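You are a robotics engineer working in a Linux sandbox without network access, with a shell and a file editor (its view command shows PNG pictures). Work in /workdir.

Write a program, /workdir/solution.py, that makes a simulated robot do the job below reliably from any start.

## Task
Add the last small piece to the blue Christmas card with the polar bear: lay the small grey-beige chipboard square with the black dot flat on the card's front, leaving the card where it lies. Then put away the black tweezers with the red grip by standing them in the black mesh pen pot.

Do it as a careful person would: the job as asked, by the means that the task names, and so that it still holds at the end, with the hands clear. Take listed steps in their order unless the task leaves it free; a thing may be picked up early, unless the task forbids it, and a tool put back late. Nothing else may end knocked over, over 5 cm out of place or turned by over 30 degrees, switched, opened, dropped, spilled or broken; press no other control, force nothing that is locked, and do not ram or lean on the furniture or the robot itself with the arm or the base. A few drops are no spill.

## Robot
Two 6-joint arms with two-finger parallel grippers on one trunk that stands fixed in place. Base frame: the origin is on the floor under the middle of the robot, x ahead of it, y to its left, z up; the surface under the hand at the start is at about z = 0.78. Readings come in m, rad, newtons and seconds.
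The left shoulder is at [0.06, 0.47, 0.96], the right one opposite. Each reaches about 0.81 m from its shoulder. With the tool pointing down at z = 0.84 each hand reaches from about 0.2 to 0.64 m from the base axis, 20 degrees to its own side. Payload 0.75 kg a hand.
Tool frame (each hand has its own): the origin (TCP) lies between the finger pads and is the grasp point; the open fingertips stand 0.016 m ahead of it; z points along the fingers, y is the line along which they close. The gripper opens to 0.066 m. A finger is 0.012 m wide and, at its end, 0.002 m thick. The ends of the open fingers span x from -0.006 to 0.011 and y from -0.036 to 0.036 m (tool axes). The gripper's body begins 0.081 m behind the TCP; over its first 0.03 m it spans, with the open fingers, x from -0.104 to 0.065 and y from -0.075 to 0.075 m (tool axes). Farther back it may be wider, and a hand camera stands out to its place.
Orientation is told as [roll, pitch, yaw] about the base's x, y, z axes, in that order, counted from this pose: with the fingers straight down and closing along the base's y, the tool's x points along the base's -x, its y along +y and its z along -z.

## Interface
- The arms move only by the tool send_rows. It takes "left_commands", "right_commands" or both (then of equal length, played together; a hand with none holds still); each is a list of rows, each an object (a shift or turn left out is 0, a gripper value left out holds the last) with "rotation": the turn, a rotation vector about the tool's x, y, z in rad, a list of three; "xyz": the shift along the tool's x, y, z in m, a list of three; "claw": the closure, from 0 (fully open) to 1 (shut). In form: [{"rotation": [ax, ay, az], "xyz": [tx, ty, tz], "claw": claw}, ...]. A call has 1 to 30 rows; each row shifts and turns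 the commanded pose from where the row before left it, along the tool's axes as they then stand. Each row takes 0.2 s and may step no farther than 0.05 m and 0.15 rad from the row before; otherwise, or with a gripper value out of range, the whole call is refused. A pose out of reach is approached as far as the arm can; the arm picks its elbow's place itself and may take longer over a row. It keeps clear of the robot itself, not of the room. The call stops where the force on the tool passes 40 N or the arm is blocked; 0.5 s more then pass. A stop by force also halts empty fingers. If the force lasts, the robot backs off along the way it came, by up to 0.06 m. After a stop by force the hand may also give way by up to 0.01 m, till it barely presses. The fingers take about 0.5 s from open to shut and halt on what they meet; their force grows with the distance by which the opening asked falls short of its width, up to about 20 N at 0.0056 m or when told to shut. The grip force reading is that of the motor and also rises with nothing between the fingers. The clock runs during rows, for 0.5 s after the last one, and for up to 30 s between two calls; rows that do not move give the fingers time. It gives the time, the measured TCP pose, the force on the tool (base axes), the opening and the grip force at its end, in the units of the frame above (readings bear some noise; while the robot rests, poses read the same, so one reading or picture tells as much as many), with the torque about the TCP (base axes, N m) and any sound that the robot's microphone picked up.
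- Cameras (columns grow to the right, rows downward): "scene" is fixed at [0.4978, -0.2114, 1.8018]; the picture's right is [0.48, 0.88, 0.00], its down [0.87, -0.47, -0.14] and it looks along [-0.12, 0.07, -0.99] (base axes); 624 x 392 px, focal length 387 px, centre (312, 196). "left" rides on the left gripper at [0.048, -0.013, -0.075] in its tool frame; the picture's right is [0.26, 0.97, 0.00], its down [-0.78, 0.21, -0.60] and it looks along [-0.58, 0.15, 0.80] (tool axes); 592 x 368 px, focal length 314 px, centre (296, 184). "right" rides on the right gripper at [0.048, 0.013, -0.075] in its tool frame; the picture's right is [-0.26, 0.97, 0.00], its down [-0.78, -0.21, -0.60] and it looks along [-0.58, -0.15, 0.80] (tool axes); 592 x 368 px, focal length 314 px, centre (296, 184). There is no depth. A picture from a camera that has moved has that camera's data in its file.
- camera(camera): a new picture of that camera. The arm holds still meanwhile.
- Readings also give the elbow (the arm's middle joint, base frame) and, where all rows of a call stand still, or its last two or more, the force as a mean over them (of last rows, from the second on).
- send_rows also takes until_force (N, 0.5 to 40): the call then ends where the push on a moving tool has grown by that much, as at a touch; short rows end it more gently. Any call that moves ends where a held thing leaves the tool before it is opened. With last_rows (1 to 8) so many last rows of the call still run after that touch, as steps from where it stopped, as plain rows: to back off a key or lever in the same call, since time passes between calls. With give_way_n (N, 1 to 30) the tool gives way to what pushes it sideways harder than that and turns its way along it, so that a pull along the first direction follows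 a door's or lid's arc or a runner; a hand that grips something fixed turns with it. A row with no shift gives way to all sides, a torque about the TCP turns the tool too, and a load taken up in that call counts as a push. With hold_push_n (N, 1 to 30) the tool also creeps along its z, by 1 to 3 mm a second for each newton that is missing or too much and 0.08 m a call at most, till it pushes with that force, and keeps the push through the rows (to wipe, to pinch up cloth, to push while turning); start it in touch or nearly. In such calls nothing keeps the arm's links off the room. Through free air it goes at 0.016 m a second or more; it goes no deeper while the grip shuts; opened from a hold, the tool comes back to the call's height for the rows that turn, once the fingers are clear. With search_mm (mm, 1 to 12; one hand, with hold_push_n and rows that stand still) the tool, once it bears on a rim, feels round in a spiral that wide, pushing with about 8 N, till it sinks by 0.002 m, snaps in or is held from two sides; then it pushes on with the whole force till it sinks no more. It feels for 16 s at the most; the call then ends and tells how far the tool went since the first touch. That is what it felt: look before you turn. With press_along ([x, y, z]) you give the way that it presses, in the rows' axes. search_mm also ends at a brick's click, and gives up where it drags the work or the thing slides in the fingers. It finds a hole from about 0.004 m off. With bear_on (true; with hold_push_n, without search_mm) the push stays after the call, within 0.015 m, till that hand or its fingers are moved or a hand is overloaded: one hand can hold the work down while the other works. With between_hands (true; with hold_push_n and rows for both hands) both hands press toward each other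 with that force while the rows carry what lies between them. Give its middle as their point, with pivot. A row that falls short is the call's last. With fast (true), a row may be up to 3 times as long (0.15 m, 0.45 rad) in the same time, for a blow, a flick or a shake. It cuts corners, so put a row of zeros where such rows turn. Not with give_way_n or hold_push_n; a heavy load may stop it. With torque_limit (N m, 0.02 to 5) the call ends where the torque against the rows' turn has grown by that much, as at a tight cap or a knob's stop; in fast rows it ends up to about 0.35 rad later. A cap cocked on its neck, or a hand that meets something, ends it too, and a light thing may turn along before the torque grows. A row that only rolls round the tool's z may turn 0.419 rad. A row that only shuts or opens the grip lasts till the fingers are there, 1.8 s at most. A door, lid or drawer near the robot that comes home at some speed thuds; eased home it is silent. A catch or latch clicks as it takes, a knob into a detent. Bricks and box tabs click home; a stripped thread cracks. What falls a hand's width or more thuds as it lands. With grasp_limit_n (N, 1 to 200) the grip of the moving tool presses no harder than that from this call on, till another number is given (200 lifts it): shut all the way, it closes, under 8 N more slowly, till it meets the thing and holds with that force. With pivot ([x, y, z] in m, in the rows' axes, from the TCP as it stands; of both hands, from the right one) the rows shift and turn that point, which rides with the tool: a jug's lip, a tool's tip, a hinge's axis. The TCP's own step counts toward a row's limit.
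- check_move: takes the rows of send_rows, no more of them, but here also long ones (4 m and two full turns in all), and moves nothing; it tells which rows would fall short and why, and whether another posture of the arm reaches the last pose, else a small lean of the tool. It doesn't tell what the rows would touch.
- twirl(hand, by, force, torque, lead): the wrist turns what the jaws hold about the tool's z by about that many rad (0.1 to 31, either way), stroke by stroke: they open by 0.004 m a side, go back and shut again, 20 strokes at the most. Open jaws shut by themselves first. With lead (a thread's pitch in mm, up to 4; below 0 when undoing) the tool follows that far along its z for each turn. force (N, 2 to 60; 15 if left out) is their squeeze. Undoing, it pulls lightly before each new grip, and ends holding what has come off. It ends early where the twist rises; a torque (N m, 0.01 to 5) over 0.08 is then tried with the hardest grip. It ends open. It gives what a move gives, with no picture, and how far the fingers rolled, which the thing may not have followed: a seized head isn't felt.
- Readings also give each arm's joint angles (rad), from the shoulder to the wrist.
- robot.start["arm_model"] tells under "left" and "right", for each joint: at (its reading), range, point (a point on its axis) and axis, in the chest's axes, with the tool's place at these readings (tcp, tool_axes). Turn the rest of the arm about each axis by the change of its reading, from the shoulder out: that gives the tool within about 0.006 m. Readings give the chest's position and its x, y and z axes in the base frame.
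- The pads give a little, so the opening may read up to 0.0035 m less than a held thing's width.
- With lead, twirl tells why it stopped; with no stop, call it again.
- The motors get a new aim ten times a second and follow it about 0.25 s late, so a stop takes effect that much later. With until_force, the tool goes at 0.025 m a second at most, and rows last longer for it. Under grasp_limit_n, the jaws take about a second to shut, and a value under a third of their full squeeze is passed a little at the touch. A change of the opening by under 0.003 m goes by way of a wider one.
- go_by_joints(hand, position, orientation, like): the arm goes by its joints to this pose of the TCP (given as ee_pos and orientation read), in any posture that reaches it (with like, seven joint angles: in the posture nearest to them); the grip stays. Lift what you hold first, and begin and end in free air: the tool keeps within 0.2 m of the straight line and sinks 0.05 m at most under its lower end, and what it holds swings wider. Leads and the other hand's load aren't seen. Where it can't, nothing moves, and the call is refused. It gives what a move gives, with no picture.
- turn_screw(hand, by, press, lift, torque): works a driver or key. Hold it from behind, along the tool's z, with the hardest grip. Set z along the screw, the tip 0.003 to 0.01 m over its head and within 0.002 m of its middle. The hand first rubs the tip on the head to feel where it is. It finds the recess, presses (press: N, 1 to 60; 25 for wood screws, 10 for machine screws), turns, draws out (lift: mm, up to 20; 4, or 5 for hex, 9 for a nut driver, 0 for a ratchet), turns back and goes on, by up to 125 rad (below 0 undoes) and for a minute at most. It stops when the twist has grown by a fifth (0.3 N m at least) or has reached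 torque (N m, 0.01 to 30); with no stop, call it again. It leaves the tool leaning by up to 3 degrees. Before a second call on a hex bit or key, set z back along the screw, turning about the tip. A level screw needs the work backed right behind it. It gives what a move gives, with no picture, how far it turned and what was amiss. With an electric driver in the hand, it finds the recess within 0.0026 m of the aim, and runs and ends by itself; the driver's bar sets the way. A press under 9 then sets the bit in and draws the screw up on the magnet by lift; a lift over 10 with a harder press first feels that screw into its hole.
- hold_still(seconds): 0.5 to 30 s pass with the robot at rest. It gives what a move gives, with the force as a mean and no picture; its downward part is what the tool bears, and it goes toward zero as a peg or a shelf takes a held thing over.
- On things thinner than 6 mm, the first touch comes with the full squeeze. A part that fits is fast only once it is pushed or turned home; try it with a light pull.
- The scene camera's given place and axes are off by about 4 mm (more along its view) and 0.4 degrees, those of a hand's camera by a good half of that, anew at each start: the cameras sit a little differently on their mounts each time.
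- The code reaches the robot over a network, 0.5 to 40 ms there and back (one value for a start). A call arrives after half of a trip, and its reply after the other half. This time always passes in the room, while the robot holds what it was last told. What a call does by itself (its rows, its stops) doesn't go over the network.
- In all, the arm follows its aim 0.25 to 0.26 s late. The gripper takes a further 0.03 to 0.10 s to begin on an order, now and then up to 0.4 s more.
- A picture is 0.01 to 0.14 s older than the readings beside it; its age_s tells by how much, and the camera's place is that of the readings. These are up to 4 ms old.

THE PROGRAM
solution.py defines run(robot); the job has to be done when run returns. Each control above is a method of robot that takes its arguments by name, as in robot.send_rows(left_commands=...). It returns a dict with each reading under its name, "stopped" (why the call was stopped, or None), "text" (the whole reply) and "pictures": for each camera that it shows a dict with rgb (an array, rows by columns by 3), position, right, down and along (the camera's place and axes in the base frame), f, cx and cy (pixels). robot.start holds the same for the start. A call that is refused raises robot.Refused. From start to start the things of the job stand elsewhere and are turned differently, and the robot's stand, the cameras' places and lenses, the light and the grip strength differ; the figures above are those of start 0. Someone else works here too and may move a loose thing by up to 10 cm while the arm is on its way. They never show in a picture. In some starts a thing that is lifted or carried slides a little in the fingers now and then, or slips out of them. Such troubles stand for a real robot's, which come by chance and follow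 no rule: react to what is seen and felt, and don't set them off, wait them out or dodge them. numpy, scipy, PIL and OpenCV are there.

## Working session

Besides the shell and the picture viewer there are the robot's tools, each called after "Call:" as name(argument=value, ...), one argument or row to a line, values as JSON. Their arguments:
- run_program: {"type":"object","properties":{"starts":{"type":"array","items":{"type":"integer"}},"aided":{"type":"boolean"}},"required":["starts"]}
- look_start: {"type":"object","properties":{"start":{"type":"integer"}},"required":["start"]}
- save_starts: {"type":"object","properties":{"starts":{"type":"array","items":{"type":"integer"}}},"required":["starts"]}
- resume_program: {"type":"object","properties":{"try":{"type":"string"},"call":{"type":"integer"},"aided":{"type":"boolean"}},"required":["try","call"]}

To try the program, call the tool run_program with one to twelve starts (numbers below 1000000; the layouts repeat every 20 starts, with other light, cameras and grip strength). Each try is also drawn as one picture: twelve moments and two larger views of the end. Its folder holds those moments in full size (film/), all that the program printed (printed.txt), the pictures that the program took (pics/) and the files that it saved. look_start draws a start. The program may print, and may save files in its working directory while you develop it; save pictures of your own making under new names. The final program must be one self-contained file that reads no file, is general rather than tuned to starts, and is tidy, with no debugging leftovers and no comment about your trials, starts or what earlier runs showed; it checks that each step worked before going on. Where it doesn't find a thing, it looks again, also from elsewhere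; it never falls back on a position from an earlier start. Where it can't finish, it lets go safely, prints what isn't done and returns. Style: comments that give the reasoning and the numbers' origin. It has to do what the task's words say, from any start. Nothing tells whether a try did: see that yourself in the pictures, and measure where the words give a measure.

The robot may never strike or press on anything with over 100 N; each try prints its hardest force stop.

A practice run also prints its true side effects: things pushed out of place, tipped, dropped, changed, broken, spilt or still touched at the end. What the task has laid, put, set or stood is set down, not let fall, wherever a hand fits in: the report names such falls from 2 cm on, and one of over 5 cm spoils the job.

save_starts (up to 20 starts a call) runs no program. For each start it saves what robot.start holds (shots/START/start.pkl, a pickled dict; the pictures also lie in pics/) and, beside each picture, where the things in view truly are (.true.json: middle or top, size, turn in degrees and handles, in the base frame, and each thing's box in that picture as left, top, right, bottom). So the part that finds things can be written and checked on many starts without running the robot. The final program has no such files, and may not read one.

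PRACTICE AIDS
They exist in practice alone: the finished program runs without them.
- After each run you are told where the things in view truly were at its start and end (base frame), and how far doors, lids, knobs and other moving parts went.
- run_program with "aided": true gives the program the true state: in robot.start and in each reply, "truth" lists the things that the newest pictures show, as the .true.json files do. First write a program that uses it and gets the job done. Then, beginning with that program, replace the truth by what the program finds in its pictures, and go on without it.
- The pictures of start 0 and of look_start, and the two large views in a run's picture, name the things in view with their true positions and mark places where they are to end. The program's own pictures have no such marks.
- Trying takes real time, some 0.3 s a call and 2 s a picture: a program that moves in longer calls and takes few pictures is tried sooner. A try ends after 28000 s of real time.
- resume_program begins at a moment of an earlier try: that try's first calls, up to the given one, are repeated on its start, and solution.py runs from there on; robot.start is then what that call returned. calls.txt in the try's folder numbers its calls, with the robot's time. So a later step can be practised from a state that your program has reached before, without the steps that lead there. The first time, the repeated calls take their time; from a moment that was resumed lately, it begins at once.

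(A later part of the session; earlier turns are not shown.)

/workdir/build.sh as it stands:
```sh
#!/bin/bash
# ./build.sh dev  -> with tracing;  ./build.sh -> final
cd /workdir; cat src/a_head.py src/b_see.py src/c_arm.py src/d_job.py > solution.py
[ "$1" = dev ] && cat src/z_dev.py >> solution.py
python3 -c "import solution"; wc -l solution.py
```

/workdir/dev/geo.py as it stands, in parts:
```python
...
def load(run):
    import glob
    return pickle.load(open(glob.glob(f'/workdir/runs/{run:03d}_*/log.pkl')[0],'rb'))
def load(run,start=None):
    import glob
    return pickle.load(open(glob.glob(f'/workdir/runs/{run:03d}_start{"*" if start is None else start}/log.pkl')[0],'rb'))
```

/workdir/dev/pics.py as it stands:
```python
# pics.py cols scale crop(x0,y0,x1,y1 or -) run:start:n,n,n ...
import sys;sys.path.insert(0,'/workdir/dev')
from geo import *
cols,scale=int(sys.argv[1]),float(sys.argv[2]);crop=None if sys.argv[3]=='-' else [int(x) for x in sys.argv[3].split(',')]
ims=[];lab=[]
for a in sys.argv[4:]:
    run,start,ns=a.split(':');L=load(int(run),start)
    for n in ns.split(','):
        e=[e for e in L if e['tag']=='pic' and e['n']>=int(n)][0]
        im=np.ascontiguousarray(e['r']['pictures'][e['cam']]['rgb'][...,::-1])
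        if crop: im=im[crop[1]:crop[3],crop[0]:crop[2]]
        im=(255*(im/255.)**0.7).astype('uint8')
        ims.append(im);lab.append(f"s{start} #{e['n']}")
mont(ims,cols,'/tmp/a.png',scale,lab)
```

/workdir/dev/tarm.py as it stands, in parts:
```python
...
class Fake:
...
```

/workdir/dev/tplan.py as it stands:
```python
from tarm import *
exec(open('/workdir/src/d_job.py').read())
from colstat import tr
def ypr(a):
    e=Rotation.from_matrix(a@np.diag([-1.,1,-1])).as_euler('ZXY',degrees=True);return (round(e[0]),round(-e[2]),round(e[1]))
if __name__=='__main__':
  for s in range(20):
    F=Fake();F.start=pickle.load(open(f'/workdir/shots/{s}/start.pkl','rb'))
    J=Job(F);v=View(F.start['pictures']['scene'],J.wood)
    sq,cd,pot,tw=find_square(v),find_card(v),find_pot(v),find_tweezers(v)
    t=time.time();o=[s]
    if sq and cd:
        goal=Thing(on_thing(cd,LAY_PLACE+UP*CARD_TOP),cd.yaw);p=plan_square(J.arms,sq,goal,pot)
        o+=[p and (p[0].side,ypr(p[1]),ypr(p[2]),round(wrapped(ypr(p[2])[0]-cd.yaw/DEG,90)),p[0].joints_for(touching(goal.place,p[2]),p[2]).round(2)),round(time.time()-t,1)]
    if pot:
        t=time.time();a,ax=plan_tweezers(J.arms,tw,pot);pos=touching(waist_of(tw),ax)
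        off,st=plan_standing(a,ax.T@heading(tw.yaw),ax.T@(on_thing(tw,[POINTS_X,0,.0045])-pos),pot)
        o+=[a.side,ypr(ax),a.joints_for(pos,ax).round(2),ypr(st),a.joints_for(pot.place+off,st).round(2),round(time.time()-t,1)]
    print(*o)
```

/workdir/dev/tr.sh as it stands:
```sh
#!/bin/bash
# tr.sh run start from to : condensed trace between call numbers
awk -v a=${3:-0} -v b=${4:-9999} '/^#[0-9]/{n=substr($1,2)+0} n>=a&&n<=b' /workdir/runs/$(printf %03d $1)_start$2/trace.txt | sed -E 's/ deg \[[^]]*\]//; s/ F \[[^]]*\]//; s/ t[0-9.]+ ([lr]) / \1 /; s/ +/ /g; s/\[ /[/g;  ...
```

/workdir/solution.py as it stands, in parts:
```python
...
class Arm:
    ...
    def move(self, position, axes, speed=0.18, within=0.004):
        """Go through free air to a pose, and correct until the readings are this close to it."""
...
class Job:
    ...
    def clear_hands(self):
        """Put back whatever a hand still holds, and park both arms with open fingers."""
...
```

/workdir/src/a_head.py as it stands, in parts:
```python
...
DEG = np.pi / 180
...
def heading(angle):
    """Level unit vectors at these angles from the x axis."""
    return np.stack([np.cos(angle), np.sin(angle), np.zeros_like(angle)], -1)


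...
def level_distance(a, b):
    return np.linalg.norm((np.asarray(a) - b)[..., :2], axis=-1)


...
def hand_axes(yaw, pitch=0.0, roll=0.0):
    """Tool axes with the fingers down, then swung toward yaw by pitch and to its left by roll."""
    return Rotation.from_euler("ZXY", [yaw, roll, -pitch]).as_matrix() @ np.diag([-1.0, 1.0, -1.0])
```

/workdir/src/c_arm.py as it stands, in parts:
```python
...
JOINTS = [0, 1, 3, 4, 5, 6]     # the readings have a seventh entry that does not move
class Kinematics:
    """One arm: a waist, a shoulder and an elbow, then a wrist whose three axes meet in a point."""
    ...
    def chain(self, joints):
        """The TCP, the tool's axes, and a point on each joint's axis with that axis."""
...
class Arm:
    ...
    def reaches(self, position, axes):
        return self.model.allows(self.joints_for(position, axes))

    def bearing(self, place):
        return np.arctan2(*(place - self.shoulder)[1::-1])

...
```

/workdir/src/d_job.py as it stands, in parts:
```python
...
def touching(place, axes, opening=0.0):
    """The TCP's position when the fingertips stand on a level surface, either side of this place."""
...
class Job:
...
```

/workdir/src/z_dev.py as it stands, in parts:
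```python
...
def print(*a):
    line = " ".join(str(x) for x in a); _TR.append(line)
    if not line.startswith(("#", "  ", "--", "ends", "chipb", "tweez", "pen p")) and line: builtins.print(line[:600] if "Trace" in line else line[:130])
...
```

```bash
cd /workdir && sed -n 36,56p runs/007_start2/trace.txt | cut -c1-200; python3 dev/pics.py 3 0.6 - 7:2:35,38,41; ls runs/007_start2; cat runs/007_start2/calls.txt | sed -n 30,42p | cut -c1-150
```

```text
-- eased
#30(1) t45.0 r look  w14.0/7.0  
#31(1) t46.4 r set_opening  w23.1/0.0  tweezers[0.687, -0.189, 0.79] y-99.0 t0
#32(1) t47.8 r move to [ 0.6781 -0.2015  0.8264] err [ 0.7 -0.8  0. ] deg [-0.1 -0.1 -0.5] F [1.6, 0.1, -9.1] w23.1/0.1  
#33(1) t49.9 r move to [ 0.6297 -0.2644  0.93  ] err [-1.  -0.8 -0.4] deg [ 0.2 -0.  -0.1] F [20.6, 5.5, -2.8] w23.1/0.0  
#34(1) t54.9 r move to [ 0.2498 -0.5201  1.1   ] err [-0.6  0.7  0.6] deg [0.4 0.  0.2] F [2.9, -0.1, -7.0] w23.1/0.1  
#35(1) t56.0 r set_opening  w66.0/0.1  
    find_tweezers [ 690.2 -216.6  786. ] y77.1
    find_pot [ 370. -380.  780.] y0.0
#37(1) t61.4 r move to [ 0.6243 -0.3634  0.93  ] err [ 1.  -1.1  0. ] deg [-0.4 -0.2 -0.3] F [-20.1, 0.6, -1.1] w66.0/0.1  
#38(1) t62.7 r move to [ 0.6429 -0.3254  0.8802] err [-0.1  0.3 -1. ] deg [0.1 0.2 0.1] F [-19.7, -1.1, 2.7] w66.0/0.2  
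#39(1) t62.7 r look  w66.0/0.2  
    find_tweezers [ 676.  -212.4  786. ] y81.3
#40(1) t64.2 r move to [ 0.6473 -0.2782  0.8479] err [ 1.2 -0.2  0.9] deg [ 0.1 -0.2  0. ] F [-21.9, -2.7, 2.3] w66.0/0.0  tweezers[0.702, -0.14, 0.79] y-99.0 t0
#41(1) t64.2 r look  w66.0/0.0  
    find_tweezers [ 688.7 -161.7  786. ] y82.0
v (30, 40, 6, 6, 200) the hand does not see the tweezers at the same place as before
#42(1) t66.1 r move to [ 0.6225 -0.3428  0.93  ] err [-1.4  1.5 -1.2] deg [ 0.1 -0.2  0.1] F [22.0, 1.4, -2.7] w66.0/0.1  
#43(1) t71.2 r move to [ 0.2498 -0.5201  1.1   ] err [ 0.1 -0.8  1.2] deg [ 0.   0.1 -0.2] F [7.1, -0.7, 3.5] w66.0/0.1  
    find_tweezers [ 709.1 -147.9  786. ] y77.3
    find_pot [ 370. -380.  780.] y0.0
calls.txt
film
film.png
log.pkl
pics
printed.txt
solution.py
trace.txt
30 45.1 s camera
31 46.4 s send_rows
32 47.8 s send_rows
33 49.9 s send_rows
34 54.9 s send_rows
35 56.0 s send_rows
36 56.1 s camera
37 61.4 s send_rows
38 62.7 s send_rows
39 62.8 s camera
40 64.2 s send_rows
41 64.2 s camera
42 66.1 s send_rows
```

View /tmp/a.png

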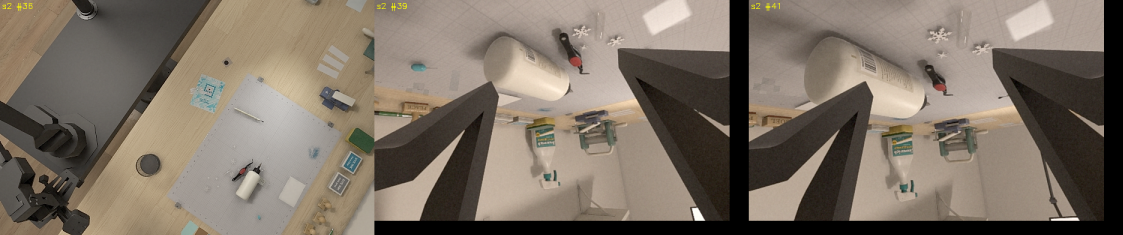

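```bash
cd /workdir/dev && cat > reach.py <<'E'
from tplan import *
F=Fake();F.start=pickle.load(open(f'/workdir/shots/0/start.pkl','rb'));J=Job(F);A=J.arms[1];M=A.model
print(M.points.round(3),M.tcp.round(3),M.limits.round(2), F.start['arm_model']['right']['range'])
for s in range(0,20,3):
    d=pickle.load(open(f'/workdir/shots/{s}/start.pkl','rb'));print(d['chest position'],end=' ')
print()
for lim in (0.45,0.3,0.15):
  M.limits[2,0]=lim
  print('elbow limit',lim)
  for skew,pitch,roll in [(0,35,13),(0,35,18),(0,35,24),(0,35,30),(0,42,18),(0,42,24),(0,42,30),(10,35,18),(10,42,18),(20,35,18),(20,42,18),(20,42,24),(30,42,15),(50,42,0),(50,50,0)]:
    o=[]
    for b in (24,30,35):
        ax=hand_axes((81-skew)*DEG,pitch*DEG,-roll*DEG)
        r=[r for r in np.arange(.6,.82,.002) if A.reaches(touching(np.r_[(A.shoulder+r*heading(b*DEG))[:2],.786],ax,.023),ax)]
        o.append(round(max(r),3) if r else None)
    print(' ',skew,pitch,roll,o)
for p in [(.688,-.189),(.688,-.139),(.702,-.14),(.708,-.09),(.70,-.04)]:
    g=np.array([*p,0])-0.018*heading(81*DEG);print(p,level_distance(g,A.shoulder).round(3),A.bearing(g)/DEG,level_distance(g,J.arms[0].shoulder).round(3))
E
python3 reach.py; grep -h twist ../runs/00[4-7]*/trace.txt | grep " r level" | sed -E 's/.*twist//' | cut -c1-32 | head -40 | paste - - - -
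```

```text
[[ 0.06  -0.47   0.912]
 [ 0.06  -0.47   0.96 ]
 [ 0.119 -0.47   1.26 ]
 [ 0.12  -0.47   1.46 ]
 [ 0.12  -0.47   1.56 ]
 [ 0.12  -0.47   1.665]] [ 0.12 -0.47  1.76] [[-2.95  2.95]
 [-1.72  1.12]
 [ 0.45  3.01]
 [-2.95  2.95]
 [ 0.25  2.03]
 [-2.95  2.95]] [[-3.05433, 3.05433], [-1.81514, 1.22173], [0.0, 0.0], [0.03491, 3.10669], [-3.05433, 3.05433], [-1.8326, 2.19911], [-3.05433, 3.05433]]
[0.0, -0.0, 0.9599] [0.0001, -0.0001, 0.96] [-0.0, -0.0, 0.9598] [0.0001, -0.0001, 0.9602] [0.0001, 0.0, 0.9599] [0.0002, 0.0, 0.9602] [0.0001, 0.0001, 0.9599] 
elbow limit 0.45
  0 35 13 [np.float64(0.68), np.float64(0.688), np.float64(0.696)]
  0 35 18 [np.float64(0.694), np.float64(0.7), np.float64(0.706)]
  0 35 24 [np.float64(0.708), np.float64(0.714), np.float64(0.718)]
  0 35 30 [np.float64(0.72), np.float64(0.726), np.float64(0.73)]
  0 42 18 [np.float64(0.694), np.float64(0.704), np.float64(0.712)]
  0 42 24 [np.float64(0.708), np.float64(0.716), np.float64(0.722)]
  0 42 30 [np.float64(0.72), np.float64(0.728), np.float64(0.732)]
  10 35 18 [np.float64(0.706), np.float64(0.71), np.float64(0.714)]
  10 42 18 [np.float64(0.71), np.float64(0.718), np.float64(0.722)]
  20 35 18 [np.float64(0.714), np.float64(0.716), np.float64(0.716)]
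  20 42 18 [np.float64(0.722), np.float64(0.726), np.float64(0.728)]
  20 42 24 [np.float64(0.732), np.float64(0.734), np.float64(0.734)]
  30 42 15 [np.float64(0.724), np.float64(0.728), np.float64(0.728)]
  50 42 0 [np.float64(0.72), np.float64(0.722), np.float64(0.722)]
  50 50 0 [np.float64(0.736), np.float64(0.736), np.float64(0.736)]
elbow limit 0.3
  0 35 13 [np.float64(0.68), np.float64(0.688), np.float64(0.696)]
  0 35 18 [np.float64(0.694), np.float64(0.7), np.float64(0.706)]
  0 35 24 [np.float64(0.708), np.float64(0.714), np.float64(0.718)]
  0 35 30 [np.float64(0.72), np.float64(0.726), np.float64(0.73)]
  0 42 18 [np.float64(0.694), np.float64(0.704), np.float64(0.712)]
  0 42 24 [np.float64(0.708), np.float64(0.716), np.float64(0.722)]
  0 42 30 [np.float64(0.72), np.float64(0.728), np.float64(0.732)]
  10 35 18 [np.float64(0.706), np.float64(0.71), np.float64(0.714)]
  10 42 18 [np.float64(0.71), np.float64(0.718), np.float64(0.722)]
  20 35 18 [np.float64(0.714), np.float64(0.716), np.float64(0.716)]
  20 42 18 [np.float64(0.722), np.float64(0.726), np.float64(0.728)]
  20 42 24 [np.float64(0.732), np.float64(0.734), np.float64(0.734)]
  30 42 15 [np.float64(0.724), np.float64(0.728), np.float64(0.728)]
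  50 42 0 [np.float64(0.72), np.float64(0.722), np.float64(0.722)]
  50 50 0 [np.float64(0.736), np.float64(0.736), np.float64(0.736)]
elbow limit 0.15
  0 35 13 [np.float64(0.68), np.float64(0.688), np.float64(0.696)]
  0 35 18 [np.float64(0.694), np.float64(0.7), np.float64(0.706)]
  0 35 24 [np.float64(0.708), np.float64(0.714), np.float64(0.718)]
  0 35 30 [np.float64(0.72), np.float64(0.726), np.float64(0.73)]
  0 42 18 [np.float64(0.694), np.float64(0.704), np.float64(0.712)]
  0 42 24 [np.float64(0.708), np.float64(0.716), np.float64(0.722)]
  0 42 30 [np.float64(0.72), np.float64(0.728), np.float64(0.732)]
  10 35 18 [np.float64(0.706), np.float64(0.71), np.float64(0.714)]
  10 42 18 [np.float64(0.71), np.float64(0.718), np.float64(0.722)]
  20 35 18 [np.float64(0.714), np.float64(0.716), np.float64(0.716)]
  20 42 18 [np.float64(0.722), np.float64(0.726), np.float64(0.728)]
  20 42 24 [np.float64(0.732), np.float64(0.734), np.float64(0.734)]
  30 42 15 [np.float64(0.724), np.float64(0.728), np.float64(0.728)]
  50 42 0 [np.float64(0.72), np.float64(0.722), np.float64(0.722)]
  50 50 0 [np.float64(0.736), np.float64(0.736), np.float64(0.736)]
(0.688, -0.189) 0.678 22.83043076456959 0.921
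(0.688, -0.139) 0.699 26.608616469189148 0.885
(0.702, -0.14) 0.711 26.031617480773118 0.896
(0.708, -0.09) 0.74 29.308128511888686 0.866
(0.7, -0.04) 0.759 32.897456216545585 0.827
 [-2.1 -0.4  0.2] rise -2.0 w65.	 [-2.5 -0.7  1.9] rise -2.3 w65.	 [-2.2 -0.5  1.1] rise -0.3 w65.	 [-0.5  0.5  1.2] rise -2.5 w65.
 [ 3.4  4.4 -0.3] rise 4.6 w66.1	 [0. 0. 0.] rise 0.0 w66.1/0.1 !	 [0. 0. 0.] rise 0.0 w66.1/0.1 !	 [ 2.   1.1 -2.1] rise 1.9 w66.0
 [ 2.4  1.3 -2.2] rise 1.8 w66.0	 [ 2.1  1.3 -2.4] rise 1.9 w65.8	 [-1.4 -0.8  2.9] rise -1.7 w66.	 [-1.1 -0.9  2.9] rise -3.3 w66.
 [-0.9 -1.6  4. ] rise -3.5 w66.	 [-2.   0.   2.3] rise -0.6 w66.	 [-1.2 -0.6  2.1] rise -0.4 w66.	 [-1.8 -0.8 -1.4] rise 2.7 w66.0
 [-0.5  0.3  1.1] rise 2.3 w65.9	 [-1.9 -0.6  0.8] rise -2.3 w65.	 [-2.1 -0.4 -0.1] rise -2.6 w65.	 [-1.8 -0.5  0.1] rise -1.9 w65.
 [-2.5  0.4  3.4] rise -1.9 w65.	 [-2.   0.4  3.8] rise -1.1 w65.	 [-2.   0.4  3.1] rise -1.5 w65.	 [ 1.4  2.1 -3.1] rise 3.8 w66.0
 [ 2.1  2.1 -2.9] rise 3.3 w66.0	 [ 1.7  2.2 -3.3] rise 3.6 w66.0	 [ 1.7  2.1 -2.6] rise 3.6 w66.0	 [-1.  -1.3  3.5] rise -3.5 w66.
 [-1.6 -0.9  3.2] rise -2.9 w66.	 [-1.2 -1.2  3.9] rise -2.7 w66.	 [-2.1 -0.8  3.1] rise 1.6 w66.0	 [-1.6 -0.2  1.9] rise 0.9 w65.8
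 [-0.5  0.4  0.6] rise 2.3 w65.9	 [ 1.7 -0.8 -3. ] rise 6.1 w65.9	 [ 2.2 -1.3 -2.8] rise 4.5 w65.9	 [ 2.5 -1.  -2.3] rise 7.7 w65.5
 [ 2.2 -1.1 -3.5] rise 6.3 w65.5	 [ 2.3 -1.2 -1.9] rise 6.9 w65.9	 [ 1.4 -0.3 -3.5] rise 5.1 w65.9	 [ 2.2 -1.3 -3.3] rise 7.7 w65.9
```

```bash
cd /workdir && for s in 2 3 4 5 10; do echo "== $s"; grep -E "touch_down|off \[|^v |level" runs/007_start$s/trace.txt | sed -E 's/ deg \[[^]]*\]//; s/ F \[[^]]*\]//; s/ +/ /g' | grep -v "cannot reach" | cut -c1-170 | head -24; done
```

```text
== 2
#8(0) t17.6 r level twist [ 1.6 2. -3.4] rise 4.2 w66.0/0.1 
#13(2) t26.4 r touch_down to [ 0.6801 -0.2007 0.8081] err [2. 0.5 2. ] w22.6/0.1 tweezers[0.692, -0.189, 0.791] y-99.0 t1
 off [-1.5 1.1 0.7]
v (36, 35, 13, 0, 12) (14.0, 1, 3.0) held 14.0 2
#28(2) t43.9 r touch_down to [ 0.6793 -0.2016 0.809 ] err [-0.4 -0.2 -0.8] w14.0/7.1 tweezers[0.687, -0.19, 0.791] y-99.0 t2
v (30, 40, 6, 6, 200) the hand does not see the tweezers at the same place as before
#49(0) t79.8 r level twist [ 1.7 1.8 -2.7] rise 2.9 w66.0/0.0 
#59(0) t100.9 r level twist [ 1.4 2.3 -2.4] rise 3.5 w66.0/0.2 
#69(0) t122.5 r level twist [ 1.9 1.7 -2.5] rise 2.5 w66.0/0.0 
#79(0) t144.6 r level twist [ 1.5 2. -3.6] rise 1.6 w66.0/0.0 
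#89(0) t165.6 r level twist [ 1.3 2.2 -2.8] rise 4.4 w65.8/0.1 
#99(0) t187.2 r level twist [ 1.4 2.9 -3.9] rise 3.4 w65.8/0.2 
== 3
#8(0) t18.1 r level twist [-1.1 0.9 1.9] rise -1.6 w66.0/0.1 
#13(2) t26.5 r touch_down to [ 0.683 -0.1935 0.8089] err [ 2.9 0.4 -0.1] w27.0/0.1 
 off [ 0.5 -1.8 0.3]
v (50, 35, 15, 0, 200) (13.8, 11, -4.0) held 13.8 11
#29(2) t44.0 r touch_down to [ 0.6823 -0.1914 0.8106] err [1.4 0. 0.2] w14.6/7.3 tweezers[0.69, -0.188, 0.791] y-99.0 t11
#42(0) t64.5 r level twist [-1.9 -2.1 3.4] rise 1.4 w65.4/0.1 
#52(0) t85.6 r level twist [-0.4 1.5 1. ] rise -2.3 w66.0/0.1 
#58(3) t97.7 r touch_down to [ 0.6855 -0.2141 0.8055] err [ 1.3 0.2 -1. ] w23.3/0.0 tweezers[0.693, -0.189, 0.79] y-99.0 t0
 off [ 1.1 1.6 -0.8]
v (30, 35, 0, 15, 12) (10.5, 1, -12.0) held 10.5 1
#73(2) t114.9 r touch_down to [ 0.681 -0.2154 0.8066] err [-0.3 0.9 -0.6] w10.5/11.0 tweezers[0.689, -0.188, 0.791] y-98.0 t6
#86(0) t134.9 r level twist [-1. 1.2 2. ] rise -2.5 w66.0/0.0 
#96(3) t151.8 r touch_down to [ 0.6853 -0.2081 0.8068] err [ 1. -0.1 -1.2] w23.4/0.1 
 off [ 2.2 1.3 -1.7]
v (36, 35, 6, 8, 12) (12.5, 2, -2.0) held 12.5 2
#112(3) t170.3 r touch_down to [ 0.6809 -0.2086 0.8071] err [ 1.1 0.8 -1.3] w12.6/7.0 tweezers[0.69, -0.188, 0.791] y-100.0 t3
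#125(0) t190.5 r level twist [-2.4 -2.7 3.9] rise 0.2 w66.0/0.0 
#135(0) t210.7 r level twist [-1.3 -0.4 2.6] rise -1.0 w66.0/0.0 
v (22, 35, 0, 15, 12) the hand does not see the tweezers at the same place as before
#147(0) t234.6 r level twist [-1.8 -0.3 2.7] rise 0.4 w66.0/0.1 
#152(2) t245.3 r touch_down to [ 0.6832 -0.2007 0.8081] err [ 1.6 -1.1 1.1] w23.8/1.3 
 off [-1.7 -0.7 1.4]
v (36, 35, 13, 0, 12) (14.6, 2, 3.0) held 14.6 2
#168(3) t264.3 r touch_down to [ 0.6809 -0.2025 0.8098] err [ 2. 0.8 -0.5] w14.6/6.5 tweezers[0.69, -0.188, 0.791] y-100.0 t2
== 4
#8(0) t17.8 r level twist [ 2.1 -0. -3.2] rise 5.9 w66.0/0.1 
#17(2) t30.6 r touch_down to [ 0.6803 -0.1901 0.8089] err [ 1.9 0.7 -0.7] w27.2/0.0 tweezers[0.69, -0.189, 0.791] y-101.0 t2
 off [ 3.4 1.6 -2.9]
#28(2) t41.8 r touch_down to [ 0.6844 -0.1887 0.8089] err [1.4 0.6 0.1] w26.8/0.1 
 off [ 0.7 -1.1 -0.2]
v (50, 35, 15, 0, 200) (14.0, 10, -4.0) held 14.0 11
#43(2) t58.2 r touch_down to [ 0.6798 -0.1872 0.8107] err [1.5 1.1 0.9] w14.4/7.2 tweezers[0.69, -0.188, 0.792] y-99.0 t13
#56(0) t79.3 r level twist [ 1.8 0.1 -3.6] rise 5.2 w66.0/0.0 
#66(0) t100.1 r level twist [ 2.1 -0.2 -3.6] rise 5.8 w65.6/0.0 
#76(0) t120.4 r level twist [ 2.4 -0.2 -3.6] rise 5.4 w65.6/0.1 
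#86(0) t141.3 r level twist [ 1.2 0.4 -3.6] rise 6.1 w65.6/0.0 
#96(0) t161.9 r level twist [ 2.1 -0. -3.5] rise 5.3 w66.0/0.0 
#106(0) t182.3 r level twist [ 2.1 -0.1 -3.1] rise 6.1 w66.0/0.0 
#116(0) t203.4 r level twist [ 1.9 0.1 -3.7] rise 5.7 w65.6/0.1 
== 5
#8(0) t17.6 r level twist [-1.4 -1.2 -1.5] rise 0.9 w66.0/0.0 
#18(0) t36.7 r level twist [-1.7 -0.9 -1. ] rise 0.4 w65.5/0.1 
#28(0) t55.1 r level twist [-1.2 -0.9 -1.1] rise 2.0 w66.0/0.0 
#38(0) t74.7 r level twist [-1.6 -0.6 -0.9] rise -0.2 w66.0/0.2 
#48(0) t93.5 r level twist [-1.2 -1.3 -1.6] rise 1.4 w66.0/0.0 
#58(0) t111.9 r level twist [-1.1 -1.6 -1.4] rise 1.0 w66.0/0.0 
#68(0) t131.2 r level twist [-1.8 -0.3 -1. ] rise -0.4 w65.5/0.0 
#78(0) t150.0 r level twist [-1.8 -1. -1.9] rise 1.3 w65.5/0.0 
== 10
#8(0) t18.5 r level twist [ 1.7 -0.8 -3. ] rise 6.1 w65.9/0.0 
#18(0) t36.6 r level twist [ 2.2 -1.3 -2.8] rise 4.5 w65.9/0.0 
#28(0) t54.5 r level twist [ 2.5 -1. -2.3] rise 7.7 w65.5/0.0 
#38(0) t72.6 r level twist [ 2.2 -1.1 -3.5] rise 6.3 w65.5/0.0 
#48(0) t90.7 r level twist [ 2.3 -1.2 -1.9] rise 6.9 w65.9/0.1 
#58(0) t109.4 r level twist [ 1.4 -0.3 -3.5] rise 5.1 w65.9/0.0 
#68(0) t127.7 r level twist [ 2.2 -1.3 -3.3] rise 7.7 w65.9/0.1 
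#78(0) t145.5 r level twist [ 2.4 -1. -2.9] rise 6.3 w65.5/0.1 
```

```bash
cd /workdir && dev/tr.sh 7 2 5 17; python3 dev/pics.py 3 1.3 130,0,460,220 7:2:10,14,17
```

```text
#5(1) r mv [.645 -.312 .889] err [-0. -0.7 -2.4] w66.0/0.0 
#6(1) r look w66.0/0.0 
 find_tweezers [678.1 -206.6 786. ] y81.0
#7(1) r mv [.649 -.268 .854 ] err [0.1 0.7 0.4] w66.0/0.1 
#8(1) r look w66.0/0.1 
 find_tweezers [680.3 -203.7 786. ] y81.2
#8(0) r level twist [1.6 2. -3.4] rise 4.2 w66.0/0.1 
 find_tweezers [684.9 -199.4 786. ] y77.2
#9(1) r open w22.6/0.1 
#10(1) r mv [.680 -.201 .820] err [-1.4 -0.2 0.2] w22.6/0.1 
#11(1) r look w22.6/0.1 
 find_tweezers [684.6 -199.2 786. ] y74.2
#13(2) r touch_down to [.680 -.200 .808] err [2. 0.5 2. ] w22.6/0.1 tweezers[.692, -.189, .791] y-99.0 t1
#14(1) r look w22.6/0.1 
 find_tweezers [687.3 -200.8 786. ] y72.2
 off [-1.5 1.1 0.7]
#15(1) r open w14.0/10.1 tweezers[0.69, -.188, .791] y-96.0 t1
#16(1) r open w14.0/9.9 
#16(2) r grip w14.0/9.9 
-- gripped
#17(1) r look w14.0/9.9 
```

View /tmp/a.png

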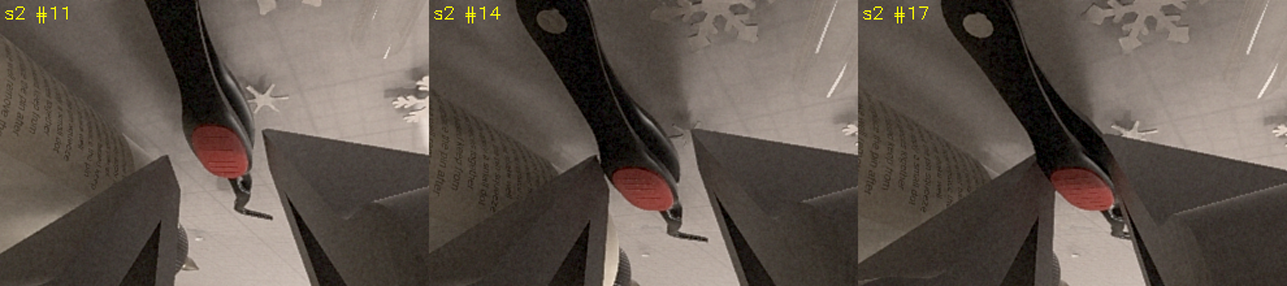

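```bash
cd /workdir/dev && cat > fr.py <<'E'
from tarm import *
import glob
for f in sorted(glob.glob('/workdir/runs/00[3-7]*/log.pkl')):
    L=pickle.load(open(f,'rb'));X=[];st=set()
    for e in L:
        r=e['r']
        if e['tag']=='send_rows':
            if r.get('stopped'): st.add(r['stopped'][:40])
            j=r['right_joint angles'];F=np.linalg.norm(r['right_ft_force'])
            if j[3]<1.2:X.append((j[1],j[3],F,F*np.sin(j[3]-.194)))
    X=np.array(X)
    if len(X): print(f.split('/')[-2],len(X),'maxsh %.2f minel %.2f maxF %.1f  F*sin: p90 %.1f max %.1f'%(X[:,0].max(),X[:,1].min(),X[:,2].max(),np.percentile(X[:,3],90),X[:,3].max()),st)
E
python3 fr.py; grep -h -i "force" ../runs/00[2-7]*/printed.txt | cut -c1-200 | head
```

```text
004_start4 8 maxsh 1.07 minel 0.81 maxF 32.8  F*sin: p90 20.8 max 21.1 set()
005_start0 70 maxsh 1.02 minel 0.67 maxF 34.4  F*sin: p90 19.3 max 20.5 {'stopped in row 5 (right hand): the held ', 'stopped in row 4 (right hand): the held '}
005_start1 13 maxsh 1.00 minel 0.93 maxF 28.3  F*sin: p90 18.7 max 19.1 {'stopped in row 7 (left hand): the held t'}
005_start2 21 maxsh 1.04 minel 0.86 maxF 28.6  F*sin: p90 17.8 max 20.5 {'stopped in row 4 (right hand): the held '}
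005_start3 36 maxsh 1.00 minel 0.77 maxF 32.9  F*sin: p90 20.6 max 23.4 set()
005_start5 10 maxsh 1.08 minel 0.79 maxF 29.3  F*sin: p90 18.0 max 20.6 set()
005_start7 9 maxsh 1.08 minel 0.79 maxF 27.8  F*sin: p90 18.4 max 18.4 {'stopped in row 9 (right hand): the held ', 'stopped in row 1 (left hand): the held t'}
006_start0 87 maxsh 1.00 minel 0.70 maxF 33.7  F*sin: p90 19.0 max 23.2 {'stopped in row 1 (right hand): the held ', 'stopped in row 3 (right hand): the held '}
006_start2 20 maxsh 1.03 minel 0.87 maxF 30.3  F*sin: p90 18.4 max 20.0 set()
006_start3 54 maxsh 1.05 minel 0.83 maxF 34.8  F*sin: p90 20.7 max 26.1 {'stopped in row 4 (right hand): the held '}
006_start7 15 maxsh 1.05 minel 0.81 maxF 34.7  F*sin: p90 19.8 max 20.6 {'stopped in row 5 (left hand): the held t'}
007_start10 23 maxsh 0.89 minel 1.04 maxF 25.9  F*sin: p90 19.7 max 20.7 set()
007_start2 54 maxsh 1.07 minel 0.74 maxF 29.2  F*sin: p90 19.1 max 20.0 set()
007_start3 130 maxsh 1.10 minel 0.67 maxF 39.6  F*sin: p90 21.5 max 23.7 set()
007_start4 48 maxsh 1.12 minel 0.66 maxF 38.6  F*sin: p90 19.5 max 21.4 set()
007_start5 28 maxsh 0.95 minel 0.97 maxF 24.4  F*sin: p90 18.9 max 19.6 set()
left_ft_force: [11.7, -14.3, 1.1]
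left_grasp_force: 0.2
right_ft_force: [2.1, 1.5, 1.6]
right_grasp_force: 0.1
dict_keys(['stopped', 'text', 'time_s', 'left_ee_pos', 'left_orientation', 'left_ft_force', 'left_torque', 'left_width', 'left_grasp_force', 'left_joint angles', 'left_elbow', 'right_ee_pos', 'right_o
```

```bash
cd /workdir && cat > src/z_probe.py <<'E'

def _run(robot):
    job = Job(robot); job.clear_hands(); arm = job.arms[1]
    arm.model.limits[1, 1] = 1.3; arm.model.limits[2, 0] = 0.25
    axes = hand_axes(20 * DEG, 42 * DEG, -10 * DEG)
    def at(r, z): return np.r_[(arm.shoulder + r * heading(0.0))[:2], z]
    arm.move(at(0.6, 0.93), axes)
    out = []
    for z, rs in ((0.83, (0.69, 0.70, 0.68, 0.71, 0.69, 0.72, 0.70, 0.725, 0.71, 0.73, 0.72, 0.735, 0.72)), (0.87, (0.71, 0.725, 0.71, 0.735, 0.72, 0.74, 0.73))):
        for r in rs:
            try:
                arm.move(at(r, z), axes, speed=0.08); why = ""
            except Setback as e: why = str(e)[:90] + "|" + arm.reply["text"][:200].replace("\n", " ")
            j = arm.joints
            builtins.print(z, r, "sh %.3f el %.3f cmd %.3f F %.0f" % (j[1], j[2], arm.command[1], np.linalg.norm(arm.reply["right_ft_force"])), why)
    job.clear_hands()
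E
./build.sh dev && cat src/z_probe.py >> solution.py
```

```text
1162 solution.py
```

Call:
run_program(
  starts=[3],
  aided=true,
)

```text
start 3: the program ran to its end; ended at 57 s after 30 calls; force stops 9, the hardest at 40 N; side effects: none; picture: runs/008_start3/film.png
truly, at the start (base frame, m): chipboard square middle [0.383, 0.049, 0.781], turned -1.0 degrees; tweezers middle [0.688, -0.189, 0.791], turned -99.0 degrees; pen pot middle [0.321, -0.287, 0.829], turned -111.0 degrees; card front middle [0.388, -0.069, 0.782], turned to -0.0 degrees (shut 0.0, open 172.0); ribbon bow middle [0.419, -0.066, 0.786], turned to -0.0 degrees (shut -4.0, open 60.0); ribbon bow middle [0.446, -0.051, 0.783], turned to -4.5 degrees (shut -9.0, open 60.0); wax pick middle [0.587, 0.013, 0.79], turned 99.0 degrees
truly, at the end (base frame, m): chipboard square middle [0.383, 0.049, 0.781], turned -1.0 degrees; tweezers middle [0.688, -0.189, 0.791], turned -99.0 degrees; pen pot middle [0.321, -0.287, 0.829], turned -111.0 degrees; powdered gift tag middle [0.735, -0.505, 0.78], turned -84.0 degrees; teaspoon middle [0.85, -0.505, 0.787], turned -5.0 degrees; gift tag middle [0.687, -0.505, 0.78], turned -89.0 degrees; gift tag middle [0.639, -0.505, 0.78], turned -94.0 degrees; stopper pin middle [0.837, -0.306, 0.79], turned 47.0 degrees; sorting dish middle [0.98, -0.5, 0.794], turned -90.0 degrees; heat tool middle [0.82, -0.67, 0.804], turned 152.0 degrees; glue bottle middle [0.73, -0.219, 0.811], turned 0.0 degrees; bead jar middle [1.04, -0.4, 0.816], turned -90.0 degrees; ink dauber middle [1.02, -0.31, 0.816], turned -90.0 degrees; sequin box lid middle [0.777, -0.183, 0.796], turned to -0.0 degrees (shut 0.0, open 150.0); tweezer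 grip middle [0.686, -0.196, 0.796], turned to -0.0 degrees (shut 0.0, open 4.0); heat tool cord middle [1.009, -0.68, 0.79]
truly, parts that move: card front turns from 0 (shut) to 172 (open) degrees: -0 at the start, -0 to -0 on the way, -0 at the end; ribbon bow turns from -4 (shut) to 60 (open) degrees: -0 at the start, -0 to -0 on the way, -0 at the end; ribbon bow turns from -9 (shut) to 60 (open) degrees: -4.5 at the start, -4.5 to -4.5 on the way, -4.5 at the end; tweezer grip turns from 0 (shut) to 4 (open) degrees: -0 at the start, -0 to -0 on the way, -0 at the end; sequin box lid turns from 0 (shut) to 150 (open) degrees: -0 at the start, -0 to -0 on the way, -0 at the end
80 el 0.539 cmd 1.180 F 39 stopped in row 3 (right hand): the force on the tool passed its limit at 40 N (the reading|time_s: 45.4 left_ee_pos: [0.2502, 0.524, 1.1013] left_orientation: [-0.007, 0.002, 0.002] left_ft_force: [0.5, 0.2, 0.7] left_torque: [0.0, 0.05, 0.02] left_width: 0.066 left_grasp_force: 0.0 left_jo
0.87 0.725 sh 1.146 el 0.556 cmd 1.146 F 36 stopped in row 4 (right hand): the force on the tool passed its limit at 40 N (the reading|time_s: 46.5 left_ee_pos: [0.2502, 0.524, 1.1013] left_orientation: [-0.007, 0.002, 0.002] left_ft_force: [0.5, 0.0, 1.6] left_torque: [0.04, 0.02, 0.0] left_width: 0.066 left_grasp_force: 0.1 left_jo
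0.87 0.71 sh 1.123 el 0.584 cmd 1.123 F 37 stopped in row 3 (right hand): the force on the tool passed its limit at 40 N (the reading|time_s: 47.6 left_ee_pos: [0.2502, 0.524, 1.1013] left_orientation: [-0.007, 0.002, 0.002] left_ft_force: [1.0, -0.4, 0.6] left_torque: [0.03, 0.02, 0.03] left_width: 0.066 left_grasp_force: 0.1 left_
0.87 0.735 sh 1.201 el 0.282 cmd 1.140 F 10 the right hand is held up on its way|time_s: 53.3 left_ee_pos: [0.2502, 0.524, 1.1012] left_orientation: [-0.007, 0.002, 0.002] left_ft_force: [0.6, 0.4, 1.5] left_torque: [0.0, 0.0, 0.01] left_width: 0.066 left_grasp_force: 0.0 left_joi
0.87 0.72 sh 1.097 el 0.496 cmd 1.097 F 35 stopped in row 5 (right hand): the force on the tool passed its limit at 40 N (the reading|time_s: 54.8 left_ee_pos: [0.2502, 0.524, 1.1012] left_orientation: [-0.007, 0.002, 0.003] left_ft_force: [-0.3, 0.3, -0.3] left_torque: [-0.01, 0.04, 0.0] left_width: 0.066 left_grasp_force: 0.0 left
0.87 0.74 sh 1.097 el 0.496 cmd 1.097 F 35 the right hand cannot reach [ 0.8  -0.47  0.87]|time_s: 54.8 left_ee_pos: [0.2502, 0.524, 1.1012] left_orientation: [-0.007, 0.002, 0.003] left_ft_force: [-0.3, 0.3, -0.3] left_torque: [-0.01, 0.04, 0.0] left_width: 0.066 left_grasp_force: 0.0 left
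0.87 0.73 sh 1.127 el 0.496 cmd 1.122 F 35 
Trace ^^^^^^
  File "solution.py", line 1133, in g
    res = f(self, *a, **k); return res
  File "solution.py", line 662, in move
    ways = self.follow(path)
  File "solution.py", line 655, in follow
    self.send(commands[1:])
    ~~~~~~~~~^^^^^^^^^^^^^^
  File "solution.py", line 621, in send
    raise Setback(self.reply["stopped"] or f"the {self.side} arm fell short")
<run_path>.Setback: stopped in row 3 (right hand): the force on the tool passed its limit at 40 N (the readings are from after the stop); the commanded pose is now the measured one
```

```bash
cd /workdir && cut -c1-75 runs/008_start3/printed.txt | head -16; grep -E "^#" runs/008_start3/trace.txt | sed -E 's/ deg \[[^]]*\]//; s/ +/ /g' | cut -c1-120 | sed -n 4,40p; python3 - <<'E'
import pickle,numpy as np
L=pickle.load(open('/workdir/runs/008_start3/log.pkl','rb'))
for e in L[4:]:
    r=e['r']
    if e['tag']=='send_rows': print(e['n'],len(e['kw'].get('right_commands',[])),r['right_joint angles'][1],r['right_joint angles'][3],r['right_ft_force'],(r['stopped'] or '')[:18])
E
```

```text
0.83 0.69 sh 0.942 el 1.017 cmd 0.940 F 29 
0.83 0.7 sh 0.996 el 0.907 cmd 0.985 F 32 
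0.83 0.68 sh 0.910 el 1.080 cmd 0.856 F 30 
0.83 0.71 sh 1.035 el 0.824 cmd 1.029 F 34 
0.83 0.69 sh 0.949 el 1.005 cmd 0.891 F 34 
0.83 0.72 sh 1.098 el 0.697 cmd 1.089 F 38 
0.83 0.7 sh 0.988 el 0.916 cmd 0.931 F 36 
0.83 0.725 sh 1.128 el 0.640 cmd 1.123 F 38 
0.83 0.71 sh 1.093 el 0.702 cmd 1.093 F 37 stopped in row 3 (right hand): t
0.83 0.73 sh 1.159 el 0.572 cmd 1.159 F 26 stopped in row 3 (right hand): t
0.83 0.72 sh 1.127 el 0.601 cmd 1.127 F 35 stopped in row 3 (right hand): t
0.83 0.735 sh 1.230 el 0.464 cmd 1.225 F 16 the right hand is held up on it
0.83 0.72 sh 1.204 el 0.496 cmd 1.204 F 37 stopped in row 3 (right hand): t
0.87 0.71 sh 1.180 el 0.539 cmd 1.180 F 39 stopped in row 3 (right hand): t
0.87 0.725 sh 1.146 el 0.556 cmd 1.146 F 36 stopped in row 4 (right hand): 
0.87 0.71 sh 1.123 el 0.584 cmd 1.123 F 37 stopped in row 3 (right hand): t
#4(1) t18.0 r move to [ 0.7501 -0.4701 0.83 ] err [-1.2 2.2 -1.6] F [-28.5, 1.6, 3.0] w66.0/0.0 
#5(1) t19.5 r move to [ 0.7601 -0.4701 0.83 ] err [ 1. 0.9 -1.3] F [-31.5, 1.2, 4.0] w66.0/0.0 
#6(1) t21.4 r move to [ 0.7401 -0.4701 0.83 ] err [ 1.4 -1.2 -1. ] F [29.3, -1.4, -6.9] w66.0/0.1 
#7(1) t23.9 r move to [ 0.7701 -0.4701 0.83 ] err [ 0.3 -0.5 0.8] F [-34.0, 0.4, 3.1] w66.0/0.1 
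#8(1) t25.9 r move to [ 0.7501 -0.4701 0.83 ] err [ 1.1 0.7 -1.3] F [32.6, -2.6, -7.7] w66.0/0.1 
#9(1) t28.6 r move to [ 0.7801 -0.4701 0.83 ] err [0.4 0.2 0.7] F [-38.0, 1.2, 3.0] w66.0/0.0 
#10(1) t30.7 r move to [ 0.7601 -0.4701 0.83 ] err [ 0.9 -0.5 0.8] F [35.3, -1.9, -7.5] w66.0/0.1 
#11(1) t33.2 r move to [ 0.7851 -0.4701 0.83 ] err [ 0.1 -0.8 0.3] F [-38.3, 2.5, 2.5] w66.0/0.0 
#12(1) t34.3 r move to [ 0.7701 -0.4701 0.83 ] err [11.1 -0.6 2.9] F [-36.8, 0.7, 2.9] w66.0/0.0 ! 
#14(2) t37.0 r move to [ 0.7901 -0.4701 0.83 ] err [-0.1 -0.5 2.2] F [-26.3, 1.7, 2.0] w66.0/0.1 ! 
#15(1) t38.0 r move to [ 0.7801 -0.4701 0.83 ] err [ 9.4 0.1 13.9] F [-34.9, 2.8, 2.2] w66.0/0.0 ! 
#19(4) t43.3 r move to [ 0.7951 -0.4701 0.83 ] err [ -2.7 -1.2 -10.8] F [16.1, -0.5, 1.9] w66.0/0.1 ! 
#20(1) t44.3 r move to [ 0.7801 -0.4701 0.83 ] err [12.2 -1.3 -3.3] F [-36.9, 2.5, 2.5] w66.0/0.0 ! 
#21(1) t45.4 r move to [ 0.7701 -0.4701 0.87 ] err [ 20.4 -2.1 -42.1] F [-39.1, 2.2, 2.5] w66.0/0.1 ! 
#22(1) t46.5 r move to [ 0.7851 -0.4701 0.87 ] err [ 3.8 -0.7 -26.4] F [-35.8, 2.8, 2.9] w66.0/0.1 ! 
#23(1) t47.6 r move to [ 0.7701 -0.4701 0.87 ] err [ 19.2 -1.6 -19.4] F [-37.1, 1.8, 3.1] w66.0/0.1 ! 
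#27(4) t53.3 r move to [ 0.7951 -0.4701 0.87 ] err [ 5.2 -1.1 28.3] F [9.1, -2.5, 1.6] w66.0/0.1 ! 
#28(1) t54.8 r move to [ 0.7801 -0.4701 0.87 ] err [15.4 -0.8 27.9] F [-34.5, 1.1, -1.0] w66.0/0.1 ! 
#28(0) t54.8 r move to [ 0.8001 -0.4701 0.87 ] err [-4.6 -0.8 27.9] F [-34.5, 1.1, -1.0] w66.0/0.1 ! 
#29(1) t56.1 r move to [ 0.7901 -0.4701 0.87 ] err [-0.6 0.7 2.7] F [-34.8, 1.4, 0.4] w66.0/0.1 
#30(1) t57.1 r move to [ 0.7372 -0.4778 0.93 ] err [ 49.7 8.2 -57.1] F [-35.8, 1.2, -1.1] w66.0/0.1 ! 
4 17 0.942 1.016 [-28.5, 1.6, 3.0] 
5 5 0.995 0.909 [-31.5, 1.2, 4.0] 
6 7 0.909 1.084 [29.3, -1.4, -6.9] 
7 10 1.035 0.824 [-34.0, 0.4, 3.1] 
8 7 0.949 1.004 [32.6, -2.6, -7.7] 
9 11 1.098 0.698 [-38.0, 1.2, 3.0] 
10 8 0.988 0.916 [35.3, -1.9, -7.5] 
11 10 1.126 0.642 [-38.3, 2.5, 2.5] 
12 7 1.094 0.7 [-36.8, 0.7, 2.9] stopped in row 3 (
13 6 1.178 0.51 [-38.0, 1.2, 2.5] 
14 4 1.161 0.569 [-26.3, 1.7, 2.0] stopped in row 3 (
15 6 1.129 0.597 [-34.9, 2.8, 2.2] stopped in row 3 (
16 7 1.218 0.433 [-34.5, 1.9, 2.5] 
17 3 1.227 0.457 [-12.9, 1.8, 3.2] 
18 3 1.223 0.433 [-1.1, -0.8, 4.6] 
19 3 1.229 0.466 [16.1, -0.5, 1.9] 
20 9 1.203 0.497 [-36.9, 2.5, 2.5] stopped in row 3 (
21 11 1.182 0.538 [-39.1, 2.2, 2.5] stopped in row 3 (
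22 6 1.147 0.553 [-35.8, 2.8, 2.9] stopped in row 4 (
23 10 1.122 0.586 [-37.1, 1.8, 3.1] stopped in row 3 (
24 8 1.187 0.374 [-28.0, 0.6, 0.3] 
25 3 1.201 0.309 [-32.0, 0.5, 7.6] 
26 4 1.206 0.339 [-33.1, 1.1, 4.2] 
27 3 1.201 0.284 [9.1, -2.5, 1.6] 
28 12 1.096 0.499 [-34.5, 1.1, -1.0] stopped in row 5 (
29 4 1.127 0.494 [-34.8, 1.4, 0.4] 
30 10 1.101 0.546 [-35.8, 1.2, -1.1] stopped in row 3 (
```

```bash
cd /workdir/dev && cat > fr2.py <<'E'
from tarm import *
import glob
S={}
for f in sorted(glob.glob('/workdir/runs/00[3-8]*/log.pkl')):
    L=pickle.load(open(f,'rb'));s=int(f.split('start')[1].split('/')[0])
    for h in ('left','right'):
        K=Kinematics(L[0]['r'],h)
        for e in L:
            r=e['r']
            if h+'_joint angles' in r and e['tag']!='pic':
                j=np.array(r[h+'_joint angles'])[JOINTS];t,_,P,A=K.chain(j)
                F=np.array(r[h+'_ft_force']);tau=np.cross(A,t-P)@F+A@np.array(r[h+'_torque'])
                S.setdefault((s,h),[]).append((j[2],np.linalg.norm((P[4]-P[1])[:2]),tau[1],tau[2],np.linalg.norm(F),F@heading(j[0]*np.sign(K.axes[0,2]))))
for k in sorted(S):
    X=np.array(S[k]);o=''
    for lo,hi in ((.3,.42),(.42,.52),(.52,.575)):
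        Y=X[(X[:,1]>lo)&(X[:,1]<hi)]
        o+=' | '+('%3d s %5.1f %4.1f e %4.1f %4.1f'%(len(Y),Y[:,2].min(),Y[:,2].max(),Y[:,3].min(),Y[:,3].max()) if len(Y) else ' '*28)
    o+=' F:'+' '.join('%3.0f'%X[(X[:,0]>lo)&(X[:,0]<lo+.1),4].max(initial=0) for lo in np.arange(.6,1.3,.1))
    print('%2d %s'%(k[0],k[1][0]),o)
E
python3 fr2.py
```

```text
 0 l  |   6 s   0.6  1.2 e  4.4  5.1 |   2 s  -1.0 -1.0 e -1.1 -1.1 |                              F:  0   0   0   0   0   0   0
 0 r  |   3 s   1.4  1.4 e  5.5  5.7 |  60 s  -6.8  5.3 e -5.8  5.3 | 157 s -10.8  5.6 e -9.2  8.0 F: 34  28  32  34  27  21  20
 1 l  |   1 s   1.1  1.1 e -2.1 -2.1 |  83 s  -3.3  3.9 e -5.7  6.2 |   4 s   1.0  3.8 e  1.7  6.0 F:  0   0  16  23  24   0  21
 1 r  |   3 s  -0.6 -0.1 e -0.7 -0.6 |  49 s  -3.5  4.0 e -5.3  6.2 |  22 s  -4.8  4.9 e -5.8  7.5 F:  0  32   0  28  25  26  25
 2 l  |   3 s   0.5  4.0 e -3.5  5.6 | 180 s  -9.1  5.0 e -7.2  6.5 |   5 s   2.4  5.0 e  2.8  7.5 F:  0  34  25  29  28   0   0
 2 r  |   8 s  -0.4 -0.0 e -4.3  0.1 |  65 s  -3.4  2.6 e -5.1  6.0 | 100 s  -6.2  5.5 e -5.6  6.5 F:  0  30  30  30  28  26  22
 3 l  |   4 s   0.8  1.0 e  4.3  4.5 |   4 s   0.3  0.3 e  0.5  0.5 |                              F:  0   2   0   0   0   0   0
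 3 r  |  13 s  -1.8  1.7 e -4.7  5.8 |  51 s  -1.9  4.3 e -6.4  7.1 | 170 s  -9.7  5.6 e -6.8  7.5 F: 38  40  36  36  35  28  26
 4 l  |   1 s   0.9  0.9 e  4.5  4.5 |  14 s  -5.5  3.4 e -5.4  4.8 |   6 s  -6.0  4.1 e -4.0  5.8 F:  0   0   0   0  23  18  21
 4 r  |   5 s  -0.7 -0.0 e -1.8 -0.1 |  35 s  -2.1  3.0 e -5.4  5.6 |  34 s  -1.2  1.7 e -5.7  5.9 F: 33  39  35  29  24  26  25
 5 l  |  27 s  -4.8  4.2 e -4.4  4.6 |   4 s   0.2  1.7 e -5.1 -0.1 |  10 s  -6.2  5.1 e -2.7  6.4 F:  0   0  28  27   0   1  22
 5 r  |   4 s  -0.0  0.0 e -0.0  0.1 |  17 s  -0.2  1.3 e -4.7  5.4 |  34 s  -1.8  2.0 e -4.7  5.5 F:  0  29   0  26  24  26  23
 7 l  |  70 s  -5.2  4.1 e -4.2  5.1 | 147 s  -6.7  4.5 e -5.3  5.5 |   3 s  -2.5  2.0 e -6.7  2.4 F: 32  25   0   0  14   0   0
 7 r  |   5 s   0.4  0.5 e  0.2  0.3 |  23 s  -3.4  3.7 e -5.5  6.1 |  39 s  -3.6  2.5 e -5.8  6.0 F:  0  32  35  28  28  25  25
10 l  |                              |   1 s  -0.0 -0.0 e -0.0 -0.0 |                              F:  0   0   0   0   0   0   0
10 r  |   2 s  -0.3 -0.0 e -0.3  0.2 |  16 s   0.2  1.5 e -5.3  5.9 |  24 s  -0.8  1.8 e  1.6  5.9 F:  0   0   0   0  26  25  24
23 l  |                              |  55 s  -2.8  2.2 e -5.7  5.9 |  41 s  -2.7  4.2 e -6.7  6.4 F:  0   0   6   0   0  26  21
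23 r  |   2 s  -0.3  0.2 e -4.7  0.2 |  37 s  -3.9  3.3 e -6.2  7.1 |   5 s  -0.2  3.9 e -6.5  8.0 F:  0  34   0  28  12  31  26
```

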